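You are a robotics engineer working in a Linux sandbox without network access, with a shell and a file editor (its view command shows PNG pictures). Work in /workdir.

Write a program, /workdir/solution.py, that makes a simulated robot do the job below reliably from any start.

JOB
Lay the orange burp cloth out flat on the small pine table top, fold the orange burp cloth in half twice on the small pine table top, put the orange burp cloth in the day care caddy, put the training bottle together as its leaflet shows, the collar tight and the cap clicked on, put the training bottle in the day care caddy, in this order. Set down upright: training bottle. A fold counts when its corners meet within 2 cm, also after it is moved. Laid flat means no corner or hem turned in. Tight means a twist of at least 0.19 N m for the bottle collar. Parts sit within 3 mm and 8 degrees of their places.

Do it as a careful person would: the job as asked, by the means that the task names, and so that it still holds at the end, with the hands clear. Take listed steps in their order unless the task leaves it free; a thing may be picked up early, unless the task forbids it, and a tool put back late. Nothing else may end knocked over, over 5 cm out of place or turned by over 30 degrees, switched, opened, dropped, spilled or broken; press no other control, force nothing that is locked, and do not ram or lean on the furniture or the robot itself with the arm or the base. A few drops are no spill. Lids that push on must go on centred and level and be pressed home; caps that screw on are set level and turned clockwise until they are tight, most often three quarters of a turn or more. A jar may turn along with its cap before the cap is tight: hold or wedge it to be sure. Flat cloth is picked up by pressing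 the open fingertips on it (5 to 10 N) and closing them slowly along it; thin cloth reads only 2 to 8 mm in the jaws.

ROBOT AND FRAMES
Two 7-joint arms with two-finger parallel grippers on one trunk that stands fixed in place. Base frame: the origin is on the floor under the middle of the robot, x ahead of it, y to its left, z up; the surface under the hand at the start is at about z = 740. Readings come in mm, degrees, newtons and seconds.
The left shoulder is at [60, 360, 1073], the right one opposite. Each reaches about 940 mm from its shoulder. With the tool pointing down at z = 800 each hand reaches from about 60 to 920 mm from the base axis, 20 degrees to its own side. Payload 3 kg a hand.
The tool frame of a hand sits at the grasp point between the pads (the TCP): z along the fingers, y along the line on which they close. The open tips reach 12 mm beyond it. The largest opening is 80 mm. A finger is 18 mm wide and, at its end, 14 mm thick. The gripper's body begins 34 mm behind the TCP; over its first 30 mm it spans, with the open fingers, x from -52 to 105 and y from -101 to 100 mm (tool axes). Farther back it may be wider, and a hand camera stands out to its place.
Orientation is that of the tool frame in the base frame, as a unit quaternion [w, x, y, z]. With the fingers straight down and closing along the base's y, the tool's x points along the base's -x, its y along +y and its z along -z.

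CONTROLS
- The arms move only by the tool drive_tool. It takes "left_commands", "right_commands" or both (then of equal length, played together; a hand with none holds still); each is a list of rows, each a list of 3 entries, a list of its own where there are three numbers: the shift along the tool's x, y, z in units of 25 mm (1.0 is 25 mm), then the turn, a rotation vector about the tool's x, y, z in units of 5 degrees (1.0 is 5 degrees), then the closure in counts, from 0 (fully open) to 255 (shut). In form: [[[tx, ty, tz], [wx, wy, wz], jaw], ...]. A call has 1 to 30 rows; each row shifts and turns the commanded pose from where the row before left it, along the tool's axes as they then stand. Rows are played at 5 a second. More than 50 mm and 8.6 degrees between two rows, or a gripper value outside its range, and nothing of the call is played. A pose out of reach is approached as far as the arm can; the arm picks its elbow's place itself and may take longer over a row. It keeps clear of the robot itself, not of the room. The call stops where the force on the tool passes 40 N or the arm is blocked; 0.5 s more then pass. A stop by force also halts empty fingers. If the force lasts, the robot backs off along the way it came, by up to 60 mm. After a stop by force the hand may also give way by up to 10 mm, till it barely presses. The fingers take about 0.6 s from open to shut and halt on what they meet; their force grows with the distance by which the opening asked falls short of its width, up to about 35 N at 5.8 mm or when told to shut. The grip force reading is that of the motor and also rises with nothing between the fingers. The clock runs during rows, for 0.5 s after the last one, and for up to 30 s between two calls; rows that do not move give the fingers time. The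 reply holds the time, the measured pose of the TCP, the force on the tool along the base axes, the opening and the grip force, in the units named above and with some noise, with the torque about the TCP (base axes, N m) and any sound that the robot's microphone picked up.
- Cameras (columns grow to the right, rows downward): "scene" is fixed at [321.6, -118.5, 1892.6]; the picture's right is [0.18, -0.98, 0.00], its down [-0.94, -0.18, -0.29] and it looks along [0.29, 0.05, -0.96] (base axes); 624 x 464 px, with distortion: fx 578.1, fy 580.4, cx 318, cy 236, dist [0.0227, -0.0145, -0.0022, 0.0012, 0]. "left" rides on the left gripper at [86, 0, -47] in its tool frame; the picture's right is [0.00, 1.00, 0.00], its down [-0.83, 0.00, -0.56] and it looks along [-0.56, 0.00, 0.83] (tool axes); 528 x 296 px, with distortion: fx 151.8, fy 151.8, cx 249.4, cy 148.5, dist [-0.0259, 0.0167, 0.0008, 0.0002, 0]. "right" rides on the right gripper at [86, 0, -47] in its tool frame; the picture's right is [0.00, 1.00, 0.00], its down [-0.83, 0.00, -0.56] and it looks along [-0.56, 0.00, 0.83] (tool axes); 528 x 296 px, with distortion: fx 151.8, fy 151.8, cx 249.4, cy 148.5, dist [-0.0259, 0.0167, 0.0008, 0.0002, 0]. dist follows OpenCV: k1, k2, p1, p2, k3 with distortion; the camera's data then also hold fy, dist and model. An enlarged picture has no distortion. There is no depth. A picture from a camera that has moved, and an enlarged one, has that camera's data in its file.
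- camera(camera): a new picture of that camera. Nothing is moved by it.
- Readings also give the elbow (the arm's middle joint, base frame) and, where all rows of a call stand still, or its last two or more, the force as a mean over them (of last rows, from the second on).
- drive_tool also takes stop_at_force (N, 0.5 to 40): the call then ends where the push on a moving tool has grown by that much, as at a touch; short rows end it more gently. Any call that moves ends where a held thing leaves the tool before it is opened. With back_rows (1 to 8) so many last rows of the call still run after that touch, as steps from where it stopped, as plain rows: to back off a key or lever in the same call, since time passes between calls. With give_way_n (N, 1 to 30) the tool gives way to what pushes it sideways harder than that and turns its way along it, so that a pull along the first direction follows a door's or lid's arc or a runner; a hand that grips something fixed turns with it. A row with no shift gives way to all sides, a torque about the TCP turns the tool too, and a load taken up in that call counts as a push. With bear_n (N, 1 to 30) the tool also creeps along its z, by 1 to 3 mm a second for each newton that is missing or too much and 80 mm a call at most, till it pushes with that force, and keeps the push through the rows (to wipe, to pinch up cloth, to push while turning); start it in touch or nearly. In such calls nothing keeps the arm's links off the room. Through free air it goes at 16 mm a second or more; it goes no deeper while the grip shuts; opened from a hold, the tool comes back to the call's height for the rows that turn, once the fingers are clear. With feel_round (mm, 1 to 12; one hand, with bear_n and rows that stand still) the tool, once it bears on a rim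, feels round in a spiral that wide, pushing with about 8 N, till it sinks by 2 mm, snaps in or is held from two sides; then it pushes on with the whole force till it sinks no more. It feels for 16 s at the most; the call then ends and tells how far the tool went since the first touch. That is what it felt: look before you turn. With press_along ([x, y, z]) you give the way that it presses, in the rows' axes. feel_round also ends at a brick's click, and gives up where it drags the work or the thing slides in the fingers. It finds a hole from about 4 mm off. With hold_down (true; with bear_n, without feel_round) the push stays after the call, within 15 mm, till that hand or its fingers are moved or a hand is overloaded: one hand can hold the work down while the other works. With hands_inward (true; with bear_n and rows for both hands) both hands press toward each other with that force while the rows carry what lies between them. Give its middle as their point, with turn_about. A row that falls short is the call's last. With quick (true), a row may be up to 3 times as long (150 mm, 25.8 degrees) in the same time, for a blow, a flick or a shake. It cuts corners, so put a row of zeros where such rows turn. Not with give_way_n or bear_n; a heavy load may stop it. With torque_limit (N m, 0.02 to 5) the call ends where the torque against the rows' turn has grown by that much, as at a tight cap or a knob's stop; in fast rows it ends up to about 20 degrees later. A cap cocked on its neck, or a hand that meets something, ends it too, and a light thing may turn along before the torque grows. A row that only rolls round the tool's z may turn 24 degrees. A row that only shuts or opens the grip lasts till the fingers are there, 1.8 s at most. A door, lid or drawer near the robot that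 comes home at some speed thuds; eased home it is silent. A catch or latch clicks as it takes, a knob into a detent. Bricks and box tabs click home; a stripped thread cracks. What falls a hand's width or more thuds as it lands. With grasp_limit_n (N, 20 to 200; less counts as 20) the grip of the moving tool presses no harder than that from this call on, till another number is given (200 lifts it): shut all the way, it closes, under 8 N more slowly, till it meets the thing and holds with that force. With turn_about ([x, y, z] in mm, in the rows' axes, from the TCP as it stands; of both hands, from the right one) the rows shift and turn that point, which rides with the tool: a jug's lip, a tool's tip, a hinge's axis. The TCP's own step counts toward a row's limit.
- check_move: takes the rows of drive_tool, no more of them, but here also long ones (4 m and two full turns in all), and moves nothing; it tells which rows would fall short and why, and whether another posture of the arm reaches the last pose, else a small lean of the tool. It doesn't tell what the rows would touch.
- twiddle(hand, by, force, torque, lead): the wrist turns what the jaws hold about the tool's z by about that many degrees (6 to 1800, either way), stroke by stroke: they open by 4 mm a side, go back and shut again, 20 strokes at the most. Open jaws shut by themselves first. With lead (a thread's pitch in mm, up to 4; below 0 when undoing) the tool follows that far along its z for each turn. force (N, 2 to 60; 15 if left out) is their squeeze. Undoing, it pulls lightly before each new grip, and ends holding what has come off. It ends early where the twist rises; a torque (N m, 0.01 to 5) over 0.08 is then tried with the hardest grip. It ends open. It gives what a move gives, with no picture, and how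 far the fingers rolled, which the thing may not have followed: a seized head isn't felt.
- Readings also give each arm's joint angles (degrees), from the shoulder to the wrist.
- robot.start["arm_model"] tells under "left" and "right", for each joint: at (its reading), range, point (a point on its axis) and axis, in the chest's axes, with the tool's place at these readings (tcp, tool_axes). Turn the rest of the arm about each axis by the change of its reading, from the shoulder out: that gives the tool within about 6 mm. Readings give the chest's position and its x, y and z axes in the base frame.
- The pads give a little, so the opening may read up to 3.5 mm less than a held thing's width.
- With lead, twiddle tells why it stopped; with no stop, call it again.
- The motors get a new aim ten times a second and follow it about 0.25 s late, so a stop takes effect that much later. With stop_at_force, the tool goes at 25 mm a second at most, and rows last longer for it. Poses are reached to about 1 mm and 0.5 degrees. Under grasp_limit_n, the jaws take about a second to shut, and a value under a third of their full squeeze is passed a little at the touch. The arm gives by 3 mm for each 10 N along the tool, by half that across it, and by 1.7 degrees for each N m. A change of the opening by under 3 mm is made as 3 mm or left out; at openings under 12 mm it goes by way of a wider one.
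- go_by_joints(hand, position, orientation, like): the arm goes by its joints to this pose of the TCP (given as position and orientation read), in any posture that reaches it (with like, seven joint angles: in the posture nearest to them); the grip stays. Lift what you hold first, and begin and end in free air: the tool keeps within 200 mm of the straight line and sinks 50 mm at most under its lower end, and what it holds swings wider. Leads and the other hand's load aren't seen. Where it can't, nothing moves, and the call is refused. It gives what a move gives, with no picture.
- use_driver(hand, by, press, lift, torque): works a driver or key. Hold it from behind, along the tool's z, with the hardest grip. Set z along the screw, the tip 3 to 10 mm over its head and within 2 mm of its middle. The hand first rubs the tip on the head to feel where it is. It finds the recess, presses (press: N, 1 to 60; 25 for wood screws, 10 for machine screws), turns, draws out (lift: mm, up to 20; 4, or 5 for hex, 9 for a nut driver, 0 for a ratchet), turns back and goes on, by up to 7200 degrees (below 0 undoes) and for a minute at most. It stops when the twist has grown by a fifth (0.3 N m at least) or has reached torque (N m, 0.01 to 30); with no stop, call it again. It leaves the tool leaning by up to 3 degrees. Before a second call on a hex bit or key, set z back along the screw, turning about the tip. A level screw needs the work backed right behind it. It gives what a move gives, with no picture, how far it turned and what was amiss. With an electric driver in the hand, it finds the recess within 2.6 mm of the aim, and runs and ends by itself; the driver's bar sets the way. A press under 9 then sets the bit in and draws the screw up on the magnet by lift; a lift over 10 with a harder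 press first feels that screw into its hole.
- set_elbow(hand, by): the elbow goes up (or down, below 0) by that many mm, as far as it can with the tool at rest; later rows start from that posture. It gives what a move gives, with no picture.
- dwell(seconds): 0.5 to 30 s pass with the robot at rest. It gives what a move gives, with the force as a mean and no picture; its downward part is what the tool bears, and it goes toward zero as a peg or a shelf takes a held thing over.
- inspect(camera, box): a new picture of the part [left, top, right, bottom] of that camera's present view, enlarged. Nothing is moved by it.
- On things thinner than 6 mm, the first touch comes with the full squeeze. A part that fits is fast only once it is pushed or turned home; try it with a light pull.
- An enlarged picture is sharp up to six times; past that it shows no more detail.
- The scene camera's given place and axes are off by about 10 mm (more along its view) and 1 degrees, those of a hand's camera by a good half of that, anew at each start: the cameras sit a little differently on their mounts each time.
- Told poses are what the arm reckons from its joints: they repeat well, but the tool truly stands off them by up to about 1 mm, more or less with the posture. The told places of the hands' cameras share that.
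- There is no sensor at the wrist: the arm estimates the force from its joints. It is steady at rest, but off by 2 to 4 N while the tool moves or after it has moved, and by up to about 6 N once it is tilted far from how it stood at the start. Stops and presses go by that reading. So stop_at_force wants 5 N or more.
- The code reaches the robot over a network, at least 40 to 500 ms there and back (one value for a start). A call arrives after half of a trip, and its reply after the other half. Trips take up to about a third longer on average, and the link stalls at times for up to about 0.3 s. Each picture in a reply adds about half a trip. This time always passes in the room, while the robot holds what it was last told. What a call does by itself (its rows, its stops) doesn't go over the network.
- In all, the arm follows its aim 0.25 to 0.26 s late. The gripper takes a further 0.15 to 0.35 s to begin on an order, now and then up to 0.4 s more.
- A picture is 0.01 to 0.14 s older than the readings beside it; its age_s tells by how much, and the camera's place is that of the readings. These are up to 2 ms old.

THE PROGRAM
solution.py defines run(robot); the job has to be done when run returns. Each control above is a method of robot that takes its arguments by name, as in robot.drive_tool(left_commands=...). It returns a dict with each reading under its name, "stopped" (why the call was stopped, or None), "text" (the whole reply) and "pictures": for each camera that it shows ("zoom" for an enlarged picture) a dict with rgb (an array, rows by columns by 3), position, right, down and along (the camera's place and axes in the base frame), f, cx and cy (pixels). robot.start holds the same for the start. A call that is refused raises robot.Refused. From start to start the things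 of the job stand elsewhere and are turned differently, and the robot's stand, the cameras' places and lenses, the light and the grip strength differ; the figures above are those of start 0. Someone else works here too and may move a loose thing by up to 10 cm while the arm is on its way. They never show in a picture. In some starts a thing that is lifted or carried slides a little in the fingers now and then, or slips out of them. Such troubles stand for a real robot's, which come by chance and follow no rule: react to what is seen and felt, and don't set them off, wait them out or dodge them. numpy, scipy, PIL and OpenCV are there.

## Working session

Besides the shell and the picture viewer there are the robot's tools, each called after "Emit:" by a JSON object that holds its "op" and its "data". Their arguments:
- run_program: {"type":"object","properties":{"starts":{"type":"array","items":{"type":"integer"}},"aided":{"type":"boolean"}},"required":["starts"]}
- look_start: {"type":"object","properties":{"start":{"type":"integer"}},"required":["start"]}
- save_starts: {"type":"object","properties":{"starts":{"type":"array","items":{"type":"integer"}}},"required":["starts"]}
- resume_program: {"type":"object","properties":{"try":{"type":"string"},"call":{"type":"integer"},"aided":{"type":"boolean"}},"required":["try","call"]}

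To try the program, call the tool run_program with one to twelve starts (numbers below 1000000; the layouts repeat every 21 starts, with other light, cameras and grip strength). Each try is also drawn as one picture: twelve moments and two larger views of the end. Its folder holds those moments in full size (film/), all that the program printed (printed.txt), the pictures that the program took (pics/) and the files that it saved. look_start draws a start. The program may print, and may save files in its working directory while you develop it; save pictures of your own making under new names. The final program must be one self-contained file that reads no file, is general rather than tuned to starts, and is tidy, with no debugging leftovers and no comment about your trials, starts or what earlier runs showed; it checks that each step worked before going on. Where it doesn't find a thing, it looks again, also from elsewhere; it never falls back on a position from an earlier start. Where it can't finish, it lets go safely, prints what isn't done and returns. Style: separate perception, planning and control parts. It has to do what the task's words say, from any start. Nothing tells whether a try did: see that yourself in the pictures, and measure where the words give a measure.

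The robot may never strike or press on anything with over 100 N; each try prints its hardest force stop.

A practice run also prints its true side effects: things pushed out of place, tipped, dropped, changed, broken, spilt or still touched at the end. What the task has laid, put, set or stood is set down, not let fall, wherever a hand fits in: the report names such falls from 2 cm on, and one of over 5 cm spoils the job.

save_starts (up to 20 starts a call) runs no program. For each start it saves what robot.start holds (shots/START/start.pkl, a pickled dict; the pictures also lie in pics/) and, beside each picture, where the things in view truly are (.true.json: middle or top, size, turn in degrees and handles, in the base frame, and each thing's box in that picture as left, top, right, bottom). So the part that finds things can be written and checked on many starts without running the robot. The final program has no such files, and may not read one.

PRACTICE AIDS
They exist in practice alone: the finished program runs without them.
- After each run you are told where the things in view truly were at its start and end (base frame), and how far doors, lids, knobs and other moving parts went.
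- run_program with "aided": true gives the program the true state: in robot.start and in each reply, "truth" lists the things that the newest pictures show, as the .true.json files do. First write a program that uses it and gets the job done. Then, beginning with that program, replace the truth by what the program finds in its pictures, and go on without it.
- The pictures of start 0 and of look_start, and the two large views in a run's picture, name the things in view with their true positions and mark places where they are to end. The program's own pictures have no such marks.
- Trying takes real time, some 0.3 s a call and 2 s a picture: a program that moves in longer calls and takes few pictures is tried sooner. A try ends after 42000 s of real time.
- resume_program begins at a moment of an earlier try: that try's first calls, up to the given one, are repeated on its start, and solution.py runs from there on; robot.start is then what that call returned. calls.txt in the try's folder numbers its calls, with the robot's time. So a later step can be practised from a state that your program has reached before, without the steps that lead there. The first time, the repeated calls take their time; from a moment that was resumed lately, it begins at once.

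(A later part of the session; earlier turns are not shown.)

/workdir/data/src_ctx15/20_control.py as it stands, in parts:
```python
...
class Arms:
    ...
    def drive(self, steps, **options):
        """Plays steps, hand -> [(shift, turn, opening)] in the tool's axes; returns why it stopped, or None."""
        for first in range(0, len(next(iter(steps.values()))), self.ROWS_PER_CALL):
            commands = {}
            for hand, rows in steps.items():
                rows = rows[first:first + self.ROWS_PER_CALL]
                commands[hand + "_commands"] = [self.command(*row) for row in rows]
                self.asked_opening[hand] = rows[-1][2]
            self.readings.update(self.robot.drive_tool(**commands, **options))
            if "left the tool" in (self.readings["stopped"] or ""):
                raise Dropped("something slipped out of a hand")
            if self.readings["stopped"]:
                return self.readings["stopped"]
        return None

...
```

```bash
cd /workdir; python -c "
from PIL import Image
W=Image.new('RGB',(1600,450))
for i,n in enumerate((323,349)): W.paste(Image.open('runs/161_start278/pics/%d_right.png'%n).resize((800,450),Image.LANCZOS),(800*i,0))
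W.save('view/a.png')"; awk '$1>=104 && $1<=128' runs/161*/calls.log | sed "s/drive_tool//; s/ \[\"right joints.*of: [^]]*\]\"//; s/F\[[^]]*\] Tz[^ ]*//" | cut -c1-200
```

```text
104 546.7  {'stop_at_force': 5.0} r[18] [305.7, -67.3, 755.9]  w77.0 g0.3 E[169, -207, 1340] J[55, 20, -2, 156, 14, 4, 40], "stopped in row 9 (right hand): the force on the tool changed by as much as 
105 547.9  {'bear_n': 5} r[2] [305.7, -67.5, 755.4]  w77.1 g0.0 E[171, -207, 1339] J[54, 21, -1, 156, 14, 3, 40]]
106 549.5  {'bear_n': 5} r[4] [299.3, -60.3, 755.6]  w76.9 g0.0 E[165, -203, 1340] J[57, 21, -2, 156, 14, 3, 41]]
107 550.7   r[2] [298.0, -60.5, 762.5]  w77.0 g0.0 E[158, -208, 1345] J[59, 19, -4, 156, 13, 5, 42]]
108 552.4   r[4] [299.2, -60.4, 852.7]  w77.0 g0.1 E[111, -297, 1389] J[65, 0, -14, 159, -1, 20, 52]]
109 553.8   r[3] [299.1, -60.8, 944.2]  w80.0 g0.1 E[68, -381, 1399] J[63, -17, -12, 158, -6, 38, 56]]
110 557.6   r[15] [298.5, 2.5, 944.3]  w80.0 g0.0 E[104, -278, 1386] J[70, 2, -9, 134, -11, 64, -23]]
111 558.7   r[1] [298.3, 2.1, 944.7]  w80.0 g0.1 E[104, -279, 1386] J[70, 2, -9, 134, -12, 64, -22]]
112 None inspect {'camera': 'right', 'box': [133, 47, 361, 175]} 
113 562.8   r[14] [304.1, -61.5, 944.1]  w80.0 g0.0 E[72, -378, 1399] J[63, -16, -14, 157, -6, 39, 55]]
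114 564.1 go_by_joints {'hand': 'right'} r[0] [304.1, -61.7, 944.5]  w80.0 g0.1 E[59, -368, 1398] J[53, -16, -3, 157, -1, 39, 52] 
115 565.5   r[3] [303.0, -61.0, 849.7]  w80.0 g0.0 E[115, -293, 1387] J[53, 1, -2, 159, 0, 20, 50]]
116 None camera {'camera': 'right'} 
117 567.4   r[3] [305.2, -60.7, 789.5]  w80.0 g0.0 E[155, -239, 1361] J[52, 14, -1, 157, 2, 9, 50]]
118 569.0   r[4] [304.4, -61.0, 765.0]  w80.0 g0.1 E[171, -219, 1346] J[52, 19, -1, 156, 2, 5, 49]]
119 571.7  {'stop_at_force': 5.0} r[18] [304.2, -60.5, 755.9]  w77.0 g0.1 E[177, -212, 1340] J[52, 21, 0, 155, 2, 4, 49], "stopped in row 9 (right hand): the force on the tool changed by as much as wa
120 572.9  {'bear_n': 5} r[2] [304.3, -60.4, 755.2]  w76.9 g0.0 E[177, -212, 1339] J[52, 21, 0, 155, 2, 4, 49]]
121 576.1  {'bear_n': 5} r[12] [398.5, -60.0, 755.6]  w76.9 g0.0 E[212, -215, 1323] J[44, 25, -2, 144, 4, 11, 47]]
122 581.3  {'bear_n': 5} r[22] [400.9, -59.9, 755.4]  w77.0 g0.0 E[176, -177, 1318] J[63, 27, -16, 142, 31, 14, 112]]
123 584.7  {'bear_n': 5} r[13] [297.7, -59.9, 755.3]  w77.1 g0.5 E[137, -184, 1336] J[71, 22, -11, 154, 36, 6, 118]]
124 585.8   r[2] [296.1, -59.7, 763.0]  w77.0 g0.1 E[128, -186, 1341] J[75, 20, -15, 154, 37, 8, 118]]
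125 587.5   r[3] [297.8, -60.5, 853.2]  w77.0 g0.1 E[33, -242, 1376] J[145, 15, -86, 158, 37, 26, 118]]
126 588.9   r[3] [297.9, -60.1, 943.8]  w80.0 g0.0 E[-111, -228, 1316] J[164, 44, -108, 154, 52, 57, 107]]
127 595.7 go_by_joints {'hand': 'right'} r[0] [297.8, -60.4, 944.2]  w80.0 g0.1 E[-164, -167, 1213] J[-25, -67, 77, 152, 68, 76, 97] 
128 597.3   r[25] [297.2, -52.1, 944.1]  w80.0 g0.1 E[-170, -149, 1167] J[-28, -76, 78, 149, 70, 84, 119] ["right hand out of reach, approached as far as the arm can: row 4 (row 4: the arm would meet 
```

View /workdir/view/a.png

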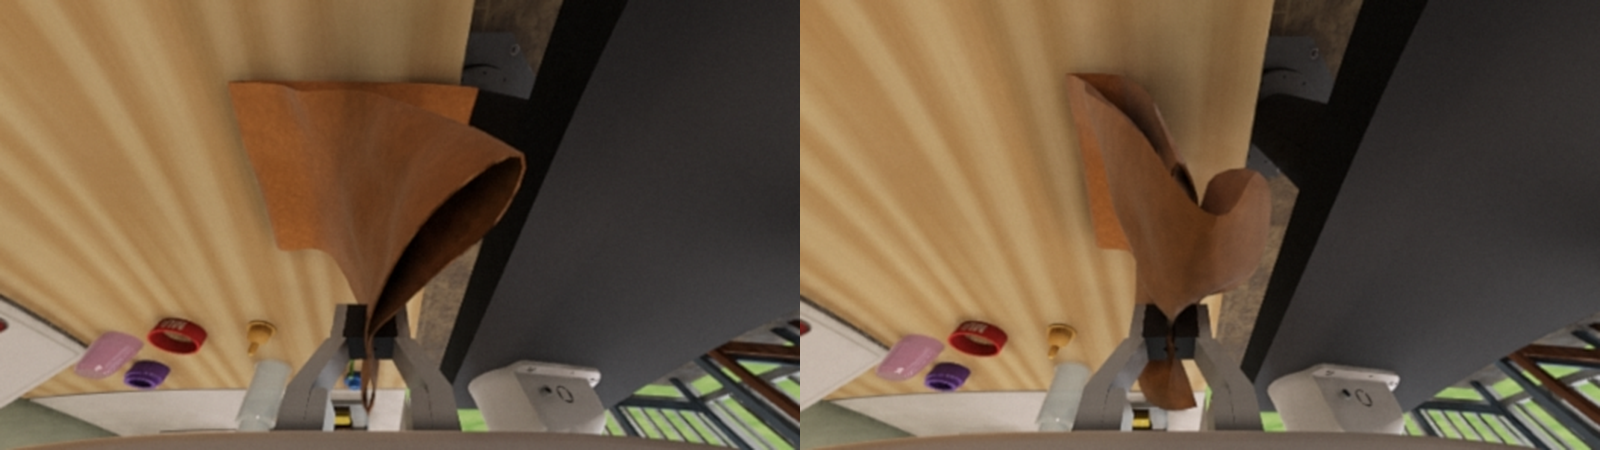

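```bash
cd /workdir; wc -l src/*.py; cat src/70_cloth.py
```

```text
   120 src/10_base.py
   106 src/20_control.py
   227 src/30_vision.py
   354 src/40_things.py
   457 src/50_planning.py
   194 src/60_station.py
   247 src/70_cloth.py
   417 src/80_bottle.py
    31 src/90_run.py
  2153 total


# ======================================================================================
# The job: the cloth
# ======================================================================================

STRIP_SIZE = CLOTH_SIZE * [0.5, 1.0]
FOLDED_SIZE = CLOTH_SIZE / 2
STRIP_OVERHANG, STACK_OVERHANG = 18.5, 21.0
SCOOP_ROLLS = (25.0, 22.0, 19.0, 16.0)


class ClothWork:
    """Spreads the cloth, folds it twice and lays it into the caddy."""

    def __init__(self, station):
        self.station, self.arms, self.eyes, self.scene = station, station.arms, station.eyes, station.scene
        self.cloth = self.doubted = None

    # ---------------------------------------------------------------- looking at it and sliding it

    def look(self, expected=None, yaw=0.0, distance=340.0):
        """Measures the cloth from above: close up where it is expected, else from high over the table."""
        table, places = self.scene.table, self.scene.places
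        self.station.rest(LEFT)
        if expected is not None:
            half = (expected.high - expected.low) / 2 + 45
            view = self.station.look_down(RIGHT, expected.centre, distance, yaw, 22.0, expected.centre, half)
            self.cloth = find_cloth(view, expected.centre, half, places)
            if self.cloth is not None:
                return self.cloth
        x, y = max(self.scene.front + 230, 500.0), table.centre[1]
        for lookout in ((x, y), (x - 100, y), (x + 80, y), (x, y - 150), (x, y + 150)):
            view = self.station.look_down(RIGHT, lookout, 440.0, 0.0, 20.0)
            rough = find_cloth(view, table.centre, TABLE_SIZE / 2 + [80, 0], places)
            if rough is not None:
                centre, half = rough.box.centre, (rough.box.high - rough.box.low) / 2 + 25
                self.cloth = find_cloth(self.eyes.look(RIGHT, centre, half), centre, half, places) or rough
                return self.cloth
        raise Trouble("the cloth was not found")

    def press(self, starts, opening):
        """Sets the fingertips on the cloth, unless a last look shows that it has moved; returns whether it did."""
        for hand in (RIGHT, LEFT):
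            if hand in starts:
                self.station.travel(hand, at_height(starts[hand], HOVER_Z), opening)
            else:
                self.station.rest(hand)
        confirmed = self.doubted and np.abs(self.doubted.corners - self.cloth.corners).max() < 6
        if not confirmed and any(cloth_has_moved(self.eyes.look(hand), self.cloth, start[:2], self.scene.places)
                                 for hand, start in starts.items()):
            self.doubted = self.cloth
            return False
        self.arms.move_together({hand: shifted(start, dz=36) for hand, start in starts.items()}, step=25.0)
        self.arms.try_move({hand: [shifted(start, dz=12)] for hand, start in starts.items()}, step=8.0)
        for hand in starts:
            self.station.touch_down(hand, ON_CLOTH_Z - 15)
        return True

    def slide(self, ways, opening, step):
        """Presses on the cloth at each way's first pose and slides it through the others; returns whether it did."""
        if not self.press({hand: way[0] for hand, way in ways.items()}, opening):
            return False
        self.arms.hold(ways, 2, bear_n=5)
        for leg in list(zip(*ways.values()))[1:]:
            goals = {hand: [at_height(p, self.arms.pose(hand)[2])] for hand, p in zip(ways, leg)}
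            self.arms.try_move(goals, step=step, turn=4.0, bear_n=5)
        self.station.lift(ways, HOVER_Z - ON_CLOTH_Z)
        return True

    # ---------------------------------------------------------------- spreading it

    def lies_flat(self, least_area):
        corners = self.cloth.corners
        sides = np.linalg.norm(np.roll(corners, -1, axis=0) - corners, axis=1)
        diagonals = np.linalg.norm(corners[:2] - corners[2:], axis=1)
        return (self.cloth.area > least_area * CLOTH_SIZE.prod() and np.abs(sides - np.tile(CLOTH_SIZE, 2)).max() < 8
                and diagonals.min() > np.linalg.norm(CLOTH_SIZE) - 8)

    def lay_flat(self):
        """Pulls opposite corners apart, one diagonal at a time, till the cloth lies flat where it is to be folded."""
        flat = plan_flat_cloth(self.scene)
        self.look()
        for pulls in range(9):
            misses = np.linalg.norm(self.cloth.corners - flat.corners, axis=1)
            in_place = misses.max() < 25 and self.cloth.box.low[1] > flat.low[1] - 9
            if in_place and self.lies_flat(0.968 if pulls < 3 else 0.95):
                return
            self.slide(plan_spreading(self.scene, self.cloth, flat), 0.0, 6.0)
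            self.look(flat, distance=380.0)
        raise Trouble("the cloth did not come to lie flat")

    # ---------------------------------------------------------------- folding it

    def pinch(self, hands, opening):
        """Closes the fingertips along the cloth that they press on; returns whether all hands hold some of it."""
        self.arms.hold(hands, 3, bear_n=11, grasp_limit_n=200)
        for _ in range(4):
            widths = [*np.arange(opening - 8, 1, -8.0), 0.0, 0.0, 0.0, 0.0]
            self.arms.drive({hand: [((0, 0, 0), (0, 0, 0), width) for width in widths] for hand in hands}, bear_n=11)
            opening = max(self.arms.opening(hand) for hand in hands)
            if opening < 4:
                break
        return all(0.6 < self.arms.opening(hand) < 9 for hand in hands)

    def pinched_evenly(self, hand, slack):
        """Whether the two halves reach equally far from the pinch, with no pleat in either."""
        near, far = find_halves(self.eyes.look(hand), self.arms.pose(hand), self.cloth.box.yaw)
        return near + far > 229 - slack and abs(far - near - 6) < 8 + slack

    def fold_once(self):
        """Lifts the cloth by its middle line and lays the two hanging halves down on each other."""
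        for slack in (0.0, 0.0, 1.5, 3.0, 4.5, 6.0):
            ways = plan_first_fold(self.scene, self.cloth)
            if self.press({hand: way[0] for hand, way in ways.items()}, 48.0):
                if self.pinch(ways, 48.0) and all(self.pinched_evenly(hand, slack) for hand in ways):
                    break
                self.arms.set_opening(ways, 64.0, rows=3, bear_n=5)
                self.station.lift(ways, HOVER_Z - ON_CLOTH_Z)
            self.lay_flat()
        else:
            raise Trouble("the cloth could not be pinched up evenly")
        self.arms.try_move({hand: [shifted(way[0], dz=10)] for hand, way in ways.items()}, step=5.0)
        for leg in range(1, len(ways[RIGHT]) - 1):
            self.arms.try_move({hand: [way[leg]] for hand, way in ways.items()}, step=14.0)
        self.arms.set_opening(ways, 14.0)
        self.arms.try_move({hand: way[-1:] for hand, way in ways.items()}, step=6.0)
        self.station.lift(ways, 130.0)
        self.check_fold(self.look(Box(self.cloth.box.centre + [10, 0], STRIP_SIZE)), STRIP_SIZE)

    @staticmethod
    def check_fold(cloth, size):
        misfit = np.abs(np.sort(cloth.box.size) - size)
        if (misfit > np.maximum(0.085 * size, 20)).any() or cloth.area < 0.85 * size.prod():
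            raise Trouble("the corners of the fold do not meet")

    def turn_to_edge(self, turn, wanted):
        """Turns the cloth by about that angle so that it lies lengthways, its hems as far as wanted over the edge."""
        half, caddy_side = self.cloth.box.size.max() / 2, self.scene.caddy.high[1]
        y = plan_edge_place(self.scene)
        pivot = np.array([self.scene.front + max(half, 150.0), max(y, caddy_side + half + 30)])
        for slack in np.arange(2.0, 6.1, 0.5):
            box = self.cloth.box
            turn = wrap(-box.yaw - (0.0 if box.size[0] > box.size[1] else 90.0), turn, 180.0)
            twist = turn + np.clip(0.7 * turn, -4, 4)
            goal = np.array([self.scene.front - wanted + box.size.max() / 2, y])
            if abs(turn) >= 20:
                way, step = [(pivot, 0.1 * twist), (pivot, twist), (goal, twist)], 8.0
            else:
                overhang = self.measure_overhang()
                if max(abs(turn), abs(overhang - wanted)) < slack and abs(box.centre[1] - y) < 20:
                    return overhang
                goal[0] = box.centre[0] + overhang - wanted
                way, step = [(goal, twist if abs(turn) > 2 else 0.0)], 3.0
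            if self.slide({RIGHT: [pose(xy, ON_CLOTH_Z, yaw) for xy, yaw in [(box.centre, 0.0), *way]]}, 78.0, step):
                turn = 0.0
            self.look(Box(goal, np.sort(box.size)[::-1]), 90.0, 280.0)
        raise Trouble("the cloth could not be brought to the table's edge")

    def measure_overhang(self):
        """How far the hems stand out over the front edge, seen from straight above it."""
        edge = np.array([self.scene.front, self.cloth.box.centre[1]])
        lookout = (max(edge[0], 270.0), edge[1])
        view = self.station.look_down(RIGHT, lookout, 230.0, 90.0, 22.0, edge, np.array([60, 135]))
        self.scene.table.centre[0] += find_front_edge(view, self.scene.table, edge[1]) - self.scene.front
        return find_hem(view, np.array([self.scene.front + 60, edge[1]]), 180.0, 100.0) - 60

    def scoop(self, x, y):
        """Grips the hems over the edge at x from below and above; returns where the fingertips are, or None."""
        for roll in SCOOP_ROLLS:
            tips = plan_scoop(x, y, roll)
            way = [scooping(tip, roll, FULL_OPENING) for tip in tips]
            self.station.travel(RIGHT, way[0], FULL_OPENING)
            if self.arms.can_follow(RIGHT, [shifted(p, dx=-4) for p in way]):
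                break
        else:
            raise Trouble("the table's front edge is out of reach")
        self.arms.move(RIGHT, way[1], step=20.0)
        if self.arms.try_move({RIGHT: way[2:]}, step=7.0, stop_at_force=12.0) is None:
            widths = list(np.linspace(FULL_OPENING, 0, 9)[1:])
            self.arms.follow({RIGHT: [scooping(tips[-1], roll, w) for w in [FULL_OPENING] * 2 + widths]},
                             widths + [0.0, 0.0], grasp_limit_n=200)
            if 1.0 < self.arms.opening(RIGHT) < 9.0:
                return tips[-1]
            self.arms.set_opening([RIGHT], max(30.0, self.arms.opening(RIGHT)))
        here = self.arms.pose(RIGHT)
        self.arms.try_move({RIGHT: [shifted(here, dx=-6), shifted(here, dx=min(-6.0, way[0][0] - here[0]), dz=15),
                                    way[0]]}, step=10.0)
        return None

    def scoop_at_edge(self, turn, wanted, corner, aside):
        """Turns the hems to the edge and grips them that far left of a corner; returns the tips and the overhang."""
        for margin in (0.0, 2.0, 3.0):
            overhang = self.turn_to_edge(turn, wanted)
            held = self.scoop(self.scene.front - margin, self.cloth.corners[corner, 1] + aside)
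            if held is not None:
                return held, overhang
            turn = 0.0
            self.look(self.cloth.box, 90.0, 280.0)
        raise Trouble("the cloth's hems could not be gripped")

    def fold_again(self):
        """Takes one end of the strip and rolls it over onto the other end."""
        held, overhang = self.scoop_at_edge(90.0, STRIP_OVERHANG, 0, 56.0)
        far_corner = self.cloth.corners[1]
        goal = np.array([far_corner[0] - overhang - 12, far_corner[1] + 51, TABLE_Z + 16])
        self.arms.try_move({RIGHT: plan_second_fold(held, goal)}, step=16.0, turn=7.0)
        self.arms.set_opening([RIGHT], 16.0, rows=2)
        self.arms.try_move({RIGHT: [scooping(goal + [26, 0, 0], 12.0, 16.0)]}, step=5.0)
        self.station.lift([RIGHT], 100.0)
        self.check_fold(self.look(Box(far_corner + [-93, 68], FOLDED_SIZE[::-1]), 90.0, 280.0), FOLDED_SIZE)

    def fold(self):
        self.fold_once()
        self.fold_again()

    # ---------------------------------------------------------------- packing it

    def lift_by_hems(self):
        """Lifts the folded cloth by all its hems, so that they stay together; returns how far it hangs down."""
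        for turn, more in ((180.0, 0.0), (0.0, 5.0), (0.0, 9.0)):
            held, overhang = self.scoop_at_edge(turn, STACK_OVERHANG + more, 3, -52.0)
            way = plan_lifting(held)
            self.arms.try_move({RIGHT: way[:2]}, step=16.0)
            if not shows_cloth(self.eyes.look(RIGHT), held[:2] + [22, 22]):
                self.arms.try_move({RIGHT: way[2:]}, step=16.0)
                return FOLDED_SIZE[1] - overhang - 2
            self.arms.try_move({RIGHT: [way[0], scooping(held + [8, 0, 11], 16.0)]}, step=12.0)
            self.arms.set_opening([RIGHT], 16.0, rows=2)
            self.arms.try_move({RIGHT: [scooping(held + [-26, 0, 8], 16.0, 16.0)]}, step=5.0)
            self.station.lift([RIGHT], 100.0)
            self.look(self.cloth.box, 90.0, 280.0)
        raise Trouble("the cloth could not be lifted by all its hems")

    def pack(self):
        """Lays the folded cloth into the caddy."""
        self.station.locate_caddy()
        way = plan_laying_in(self.scene.caddy, self.lift_by_hems())
        self.arms.straighten(RIGHT)
        self.arms.move(RIGHT, way[0], step=25.0)
        self.arms.straighten(RIGHT)
        self.arms.try_move({RIGHT: way[1:-1]}, step=12.0)
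        self.arms.set_opening([RIGHT], 16.0)
        self.arms.try_move({RIGHT: way[-1:]}, step=7.0)
        self.station.lift([RIGHT], 150.0)
        self.check_fold(self.station.look_into_caddy(), FOLDED_SIZE)
        self.scene.cloth_on_table = False
```

```bash
cd /workdir; cat src/10_base.py src/20_control.py
```

```text
"""Fold the burp cloth, assemble the training bottle and pack both into the day care caddy.

Millimetres, degrees and newtons in the base frame throughout. A hand's pose is the vector
(x, y, z, yaw, lean_x, lean_y): the fingers point down, are turned by yaw about the vertical,
and the wrist then leans toward (lean_x, lean_y) by that vector's length.
"""
from contextlib import suppress
from dataclasses import dataclass, replace
from functools import cached_property, partial
from itertools import combinations, islice, product, takewhile

import cv2
import numpy as np
from scipy import ndimage, optimize
from scipy.spatial.transform import Rotation

LEFT, RIGHT = "left", "right"
OTHER = {LEFT: RIGHT, RIGHT: LEFT}
TABLE_Z = 740.0
TIP = 12.0
FULL_OPENING = 80.0
SHOULDER = {LEFT: np.array([60.0, 360.0, 1073.0]), RIGHT: np.array([60.0, -360.0, 1073.0])}
CAMERA_ON_TOOL = np.array([86.0, 0.0, -47.0])
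CAMERA_AXES = np.array([[0.0, 1.0, 0.0], [-0.827, 0.0, -0.562], [-0.562, 0.0, 0.827]])
TCP_IN_CAMERA = np.array([0.0, 44.7, 87.2])
PADS_IN_CAMERA, PAD_SPACING = np.array([-0.3, 42.2, 85.9]), 87.6
BEYOND_FINGERS, WHOLE_PICTURE = 0.26, 2.0


class Trouble(Exception):
    """A step did not have its intended effect."""


class Dropped(Trouble):
    """What a hand held has slipped out of it."""


# ======================================================================================
# Geometry
# ======================================================================================

def unit(vector):
    return np.asarray(vector, float) / np.linalg.norm(vector)


def heading(angle):
    return np.array([np.cos(np.radians(angle)), np.sin(np.radians(angle))])


def bearing(vector):
    return np.degrees(np.arctan2(vector[1], vector[0]))


def wrap(angle, around=0.0, period=360.0):
    return (angle - around + period / 2) % period - period / 2 + around


def turned(points, angle):
    """Level points (..., 2) turned about the origin."""
    cos, sin = heading(angle)
    return np.asarray(points, float) @ np.array([[cos, sin], [-sin, cos]])


def pose(xy, z, yaw=0.0, lean=(0.0, 0.0)):
    return np.array([xy[0], xy[1], z, yaw, lean[0], lean[1]], float)


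def shifted(start, dx=0.0, dy=0.0, dz=0.0):
    return start + np.array([dx, dy, dz, 0.0, 0.0, 0.0])


def at_height(start, z):
    return shifted(start, dz=z - start[2])


def leaning(lean):
    return Rotation.from_rotvec([-lean[1], lean[0], 0.0], degrees=True).as_matrix()


def tool_axes(hand_pose):
    """The tool's x, y and z axes as columns."""
    turn = Rotation.from_euler("z", hand_pose[3], degrees=True).as_matrix()
    return leaning(hand_pose[4:6]) @ turn @ np.diag([-1.0, 1.0, -1.0])


def middle_yaw(hand, xy):
    """The middle of the wrist's range of turn when the hand is over xy."""
    return bearing(np.asarray(xy)[:2] - SHOULDER[hand][:2]) + (45.0 if hand == RIGHT else -45.0)


def pose_from_reading(hand, position, quaternion):
    axes = Rotation.from_quat(np.roll(quaternion, -1)).as_matrix()
    up = -axes[:, 2]
    lean = np.degrees(np.arctan2(np.hypot(up[0], up[1]), up[2])) * heading(bearing(up))
    yaw = bearing(-(leaning(lean).T @ axes)[:, 0])
    return pose(position, position[2], wrap(yaw, middle_yaw(hand, position)), lean)


def camera_over(target, distance, yaw, tilt):
    """The pose that puts the hand camera straight over target, the tool tilted to bring it into view."""
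    result = pose(target, 0.0, yaw, tilt * heading(yaw))
    result[:3] = np.asarray(target, float) + [0.0, 0.0, distance] - tool_axes(result) @ CAMERA_ON_TOOL
    return result


def tool_points(model, angles):
    """The TCP and a point on each of the tool's axes, in the chest's frame, at these joint angles."""
    points = np.vstack([model["tcp"], model["tcp"] + 100 * np.array(model["tool_axes"])])
    for angle, at, axis, point in reversed(list(zip(angles, model["at"], model["axis"], model["point"]))):
        points = Rotation.from_rotvec(np.multiply(axis, angle - at), degrees=True).apply(points - point) + point
    return points


def twisted_posture(model, angles, twist):
    """The joint angles that keep the tool in place and have the third joint as near to twist as they can."""
    low, high = np.transpose(model["range"])
    start = tool_points(model, angles)
    guess = np.clip(angles + (twist - angles[2]) * np.array([-1, 0, 1, 0, 0, 0, 0]), low + 3, high - 3)
    return optimize.least_squares(lambda trial: np.r_[(tool_points(model, trial) - start).ravel(), trial[2] - twist],
                                  guess, bounds=(low + 2, high - 2)).x.tolist()


# ======================================================================================
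# Control
# ======================================================================================

class Arms:
    """Drives the hands through poses and keeps the latest readings."""

    ROWS_PER_CALL = 30

    def __init__(self, robot):
        self.robot = robot
        self.readings = dict(robot.start)
        self.asked_opening = {LEFT: FULL_OPENING, RIGHT: FULL_OPENING}

    def pose(self, hand):
        return pose_from_reading(hand, self.readings[hand + "_position"], self.readings[hand + "_orientation"])

    def opening(self, hand):
        return self.readings[hand + "_width"]

    @staticmethod
    def command(shift, turn, opening):
        return [(np.asarray(shift) / 25).tolist(), (np.asarray(turn) / 5).tolist(),
                float(np.clip(255 * (1 - opening / FULL_OPENING), 0, 255))]

    def drive(self, steps, **options):
        """Plays steps, hand -> [(shift, turn, opening)] in the tool's axes; returns why it stopped, or None."""
        for first in range(0, len(next(iter(steps.values()))), self.ROWS_PER_CALL):
            commands = {}
            for hand, rows in steps.items():
                rows = rows[first:first + self.ROWS_PER_CALL]
                commands[hand + "_commands"] = [self.command(*row) for row in rows]
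                self.asked_opening[hand] = rows[-1][2]
            self.readings.update(self.robot.drive_tool(**commands, **options))
            if "left the tool" in (self.readings["stopped"] or ""):
                raise Dropped("something slipped out of a hand")
            if self.readings["stopped"]:
                return self.readings["stopped"]
        return None

    def steps_along(self, hand, track, openings=None):
        track = [self.pose(hand), *track]
        axes = [tool_axes(p) for p in track]
        return [(axes[i].T @ (track[i + 1][:3] - track[i][:3]),
                 Rotation.from_matrix(axes[i].T @ axes[i + 1]).as_rotvec(degrees=True),
                 self.asked_opening[hand] if openings is None else openings[i])
                for i in range(len(track) - 1)]

    def can_follow(self, hand, track):
        track = track[::-(1 + (len(track) - 1) // self.ROWS_PER_CALL)][::-1]
        rows = [self.command(*step) for step in self.steps_along(hand, track)]
        return "fall short" not in self.robot.check_move(**{hand + "_commands": rows})["text"]

    def follow(self, tracks, openings=None, **options):
        """Plays one row for each pose of the tracks, hand -> [pose]."""
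        return self.drive({hand: self.steps_along(hand, track, openings) for hand, track in tracks.items()}, **options)

    def try_move(self, ways, step=40.0, turn=8.0, rest=0, **options):
        """Moves the hands together along straight lines through their waypoints, hand -> [pose]."""
        tracks = {hand: [self.pose(hand)] for hand in ways}
        for goals in zip(*ways.values()):
            changes = [goal - track[-1] for goal, track in zip(goals, tracks.values())]
            count = int(np.ceil(max(max(np.linalg.norm(c[:3]) / step, (abs(c[3]) + np.hypot(*c[4:])) / turn, 1)
                                    for c in changes)))
            for change, track in zip(changes, tracks.values()):
                track.extend([track[-1] + change * i / count for i in range(1, count + 1)])
        return self.follow({hand: track[1:] + track[-1:] * rest for hand, track in tracks.items()}, **options)

    def is_at(self, goals, tolerance):
        misses = [self.pose(hand) - goal for hand, goal in goals.items()]
        return all(np.linalg.norm(miss[:3]) < tolerance and np.linalg.norm(miss[3:]) < tolerance + 1 for miss in misses)

    def move_together(self, goals, step=40.0, tolerance=3.0, **options):
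        """Moves the hands straight to their goals, hand -> pose; raises Trouble if they stay well short of them."""
        for attempt in range(3):
            damping = 0.4 if attempt and self.is_at(goals, 4.0) else 0.0
            ways = {hand: [goal + damping * (self.pose(hand) - goal)] for hand, goal in goals.items()}
            stopped = self.try_move(ways, step, **options)
            if self.is_at(goals, tolerance) or (stopped and "reach" not in stopped):
                break
        if not self.is_at(goals, 4.0):
            raise Trouble(f"a hand did not get where it was sent ({stopped or 'out of reach'})")

    def move(self, hand, goal, step=40.0, **options):
        self.move_together({hand: goal}, step, **options)

    def take_posture(self, hand, readings, like):
        """Goes to the pose of these readings in the posture nearest to like, if the arm can."""
        with suppress(self.robot.Refused):
            self.readings.update(self.robot.go_by_joints(hand=hand, position=readings[hand + "_position"],
                                                         orientation=readings[hand + "_orientation"], like=like))

    def straighten(self, hand, twist=-5.0):
        """Undoes, high in the air, the twist that the upper arm gathers and that swings the elbow out."""
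        angles = self.readings[hand + "_joint angles"]
        if self.pose(hand)[2] > 930 and abs(angles[2] - twist) > 8:
            self.take_posture(hand, self.readings, twisted_posture(self.robot.start["arm_model"][hand], angles, twist))

    def hold(self, hands, rows, **options):
        """Rows that stand still, e.g. to let a press build up."""
        return self.drive({h: [((0, 0, 0), (0, 0, 0), self.asked_opening[h])] * rows for h in hands}, **options)

    def set_opening(self, hands, opening, rows=1, **options):
        return self.drive({h: [((0, 0, 0), (0, 0, 0), opening)] * rows for h in hands}, **options)
```

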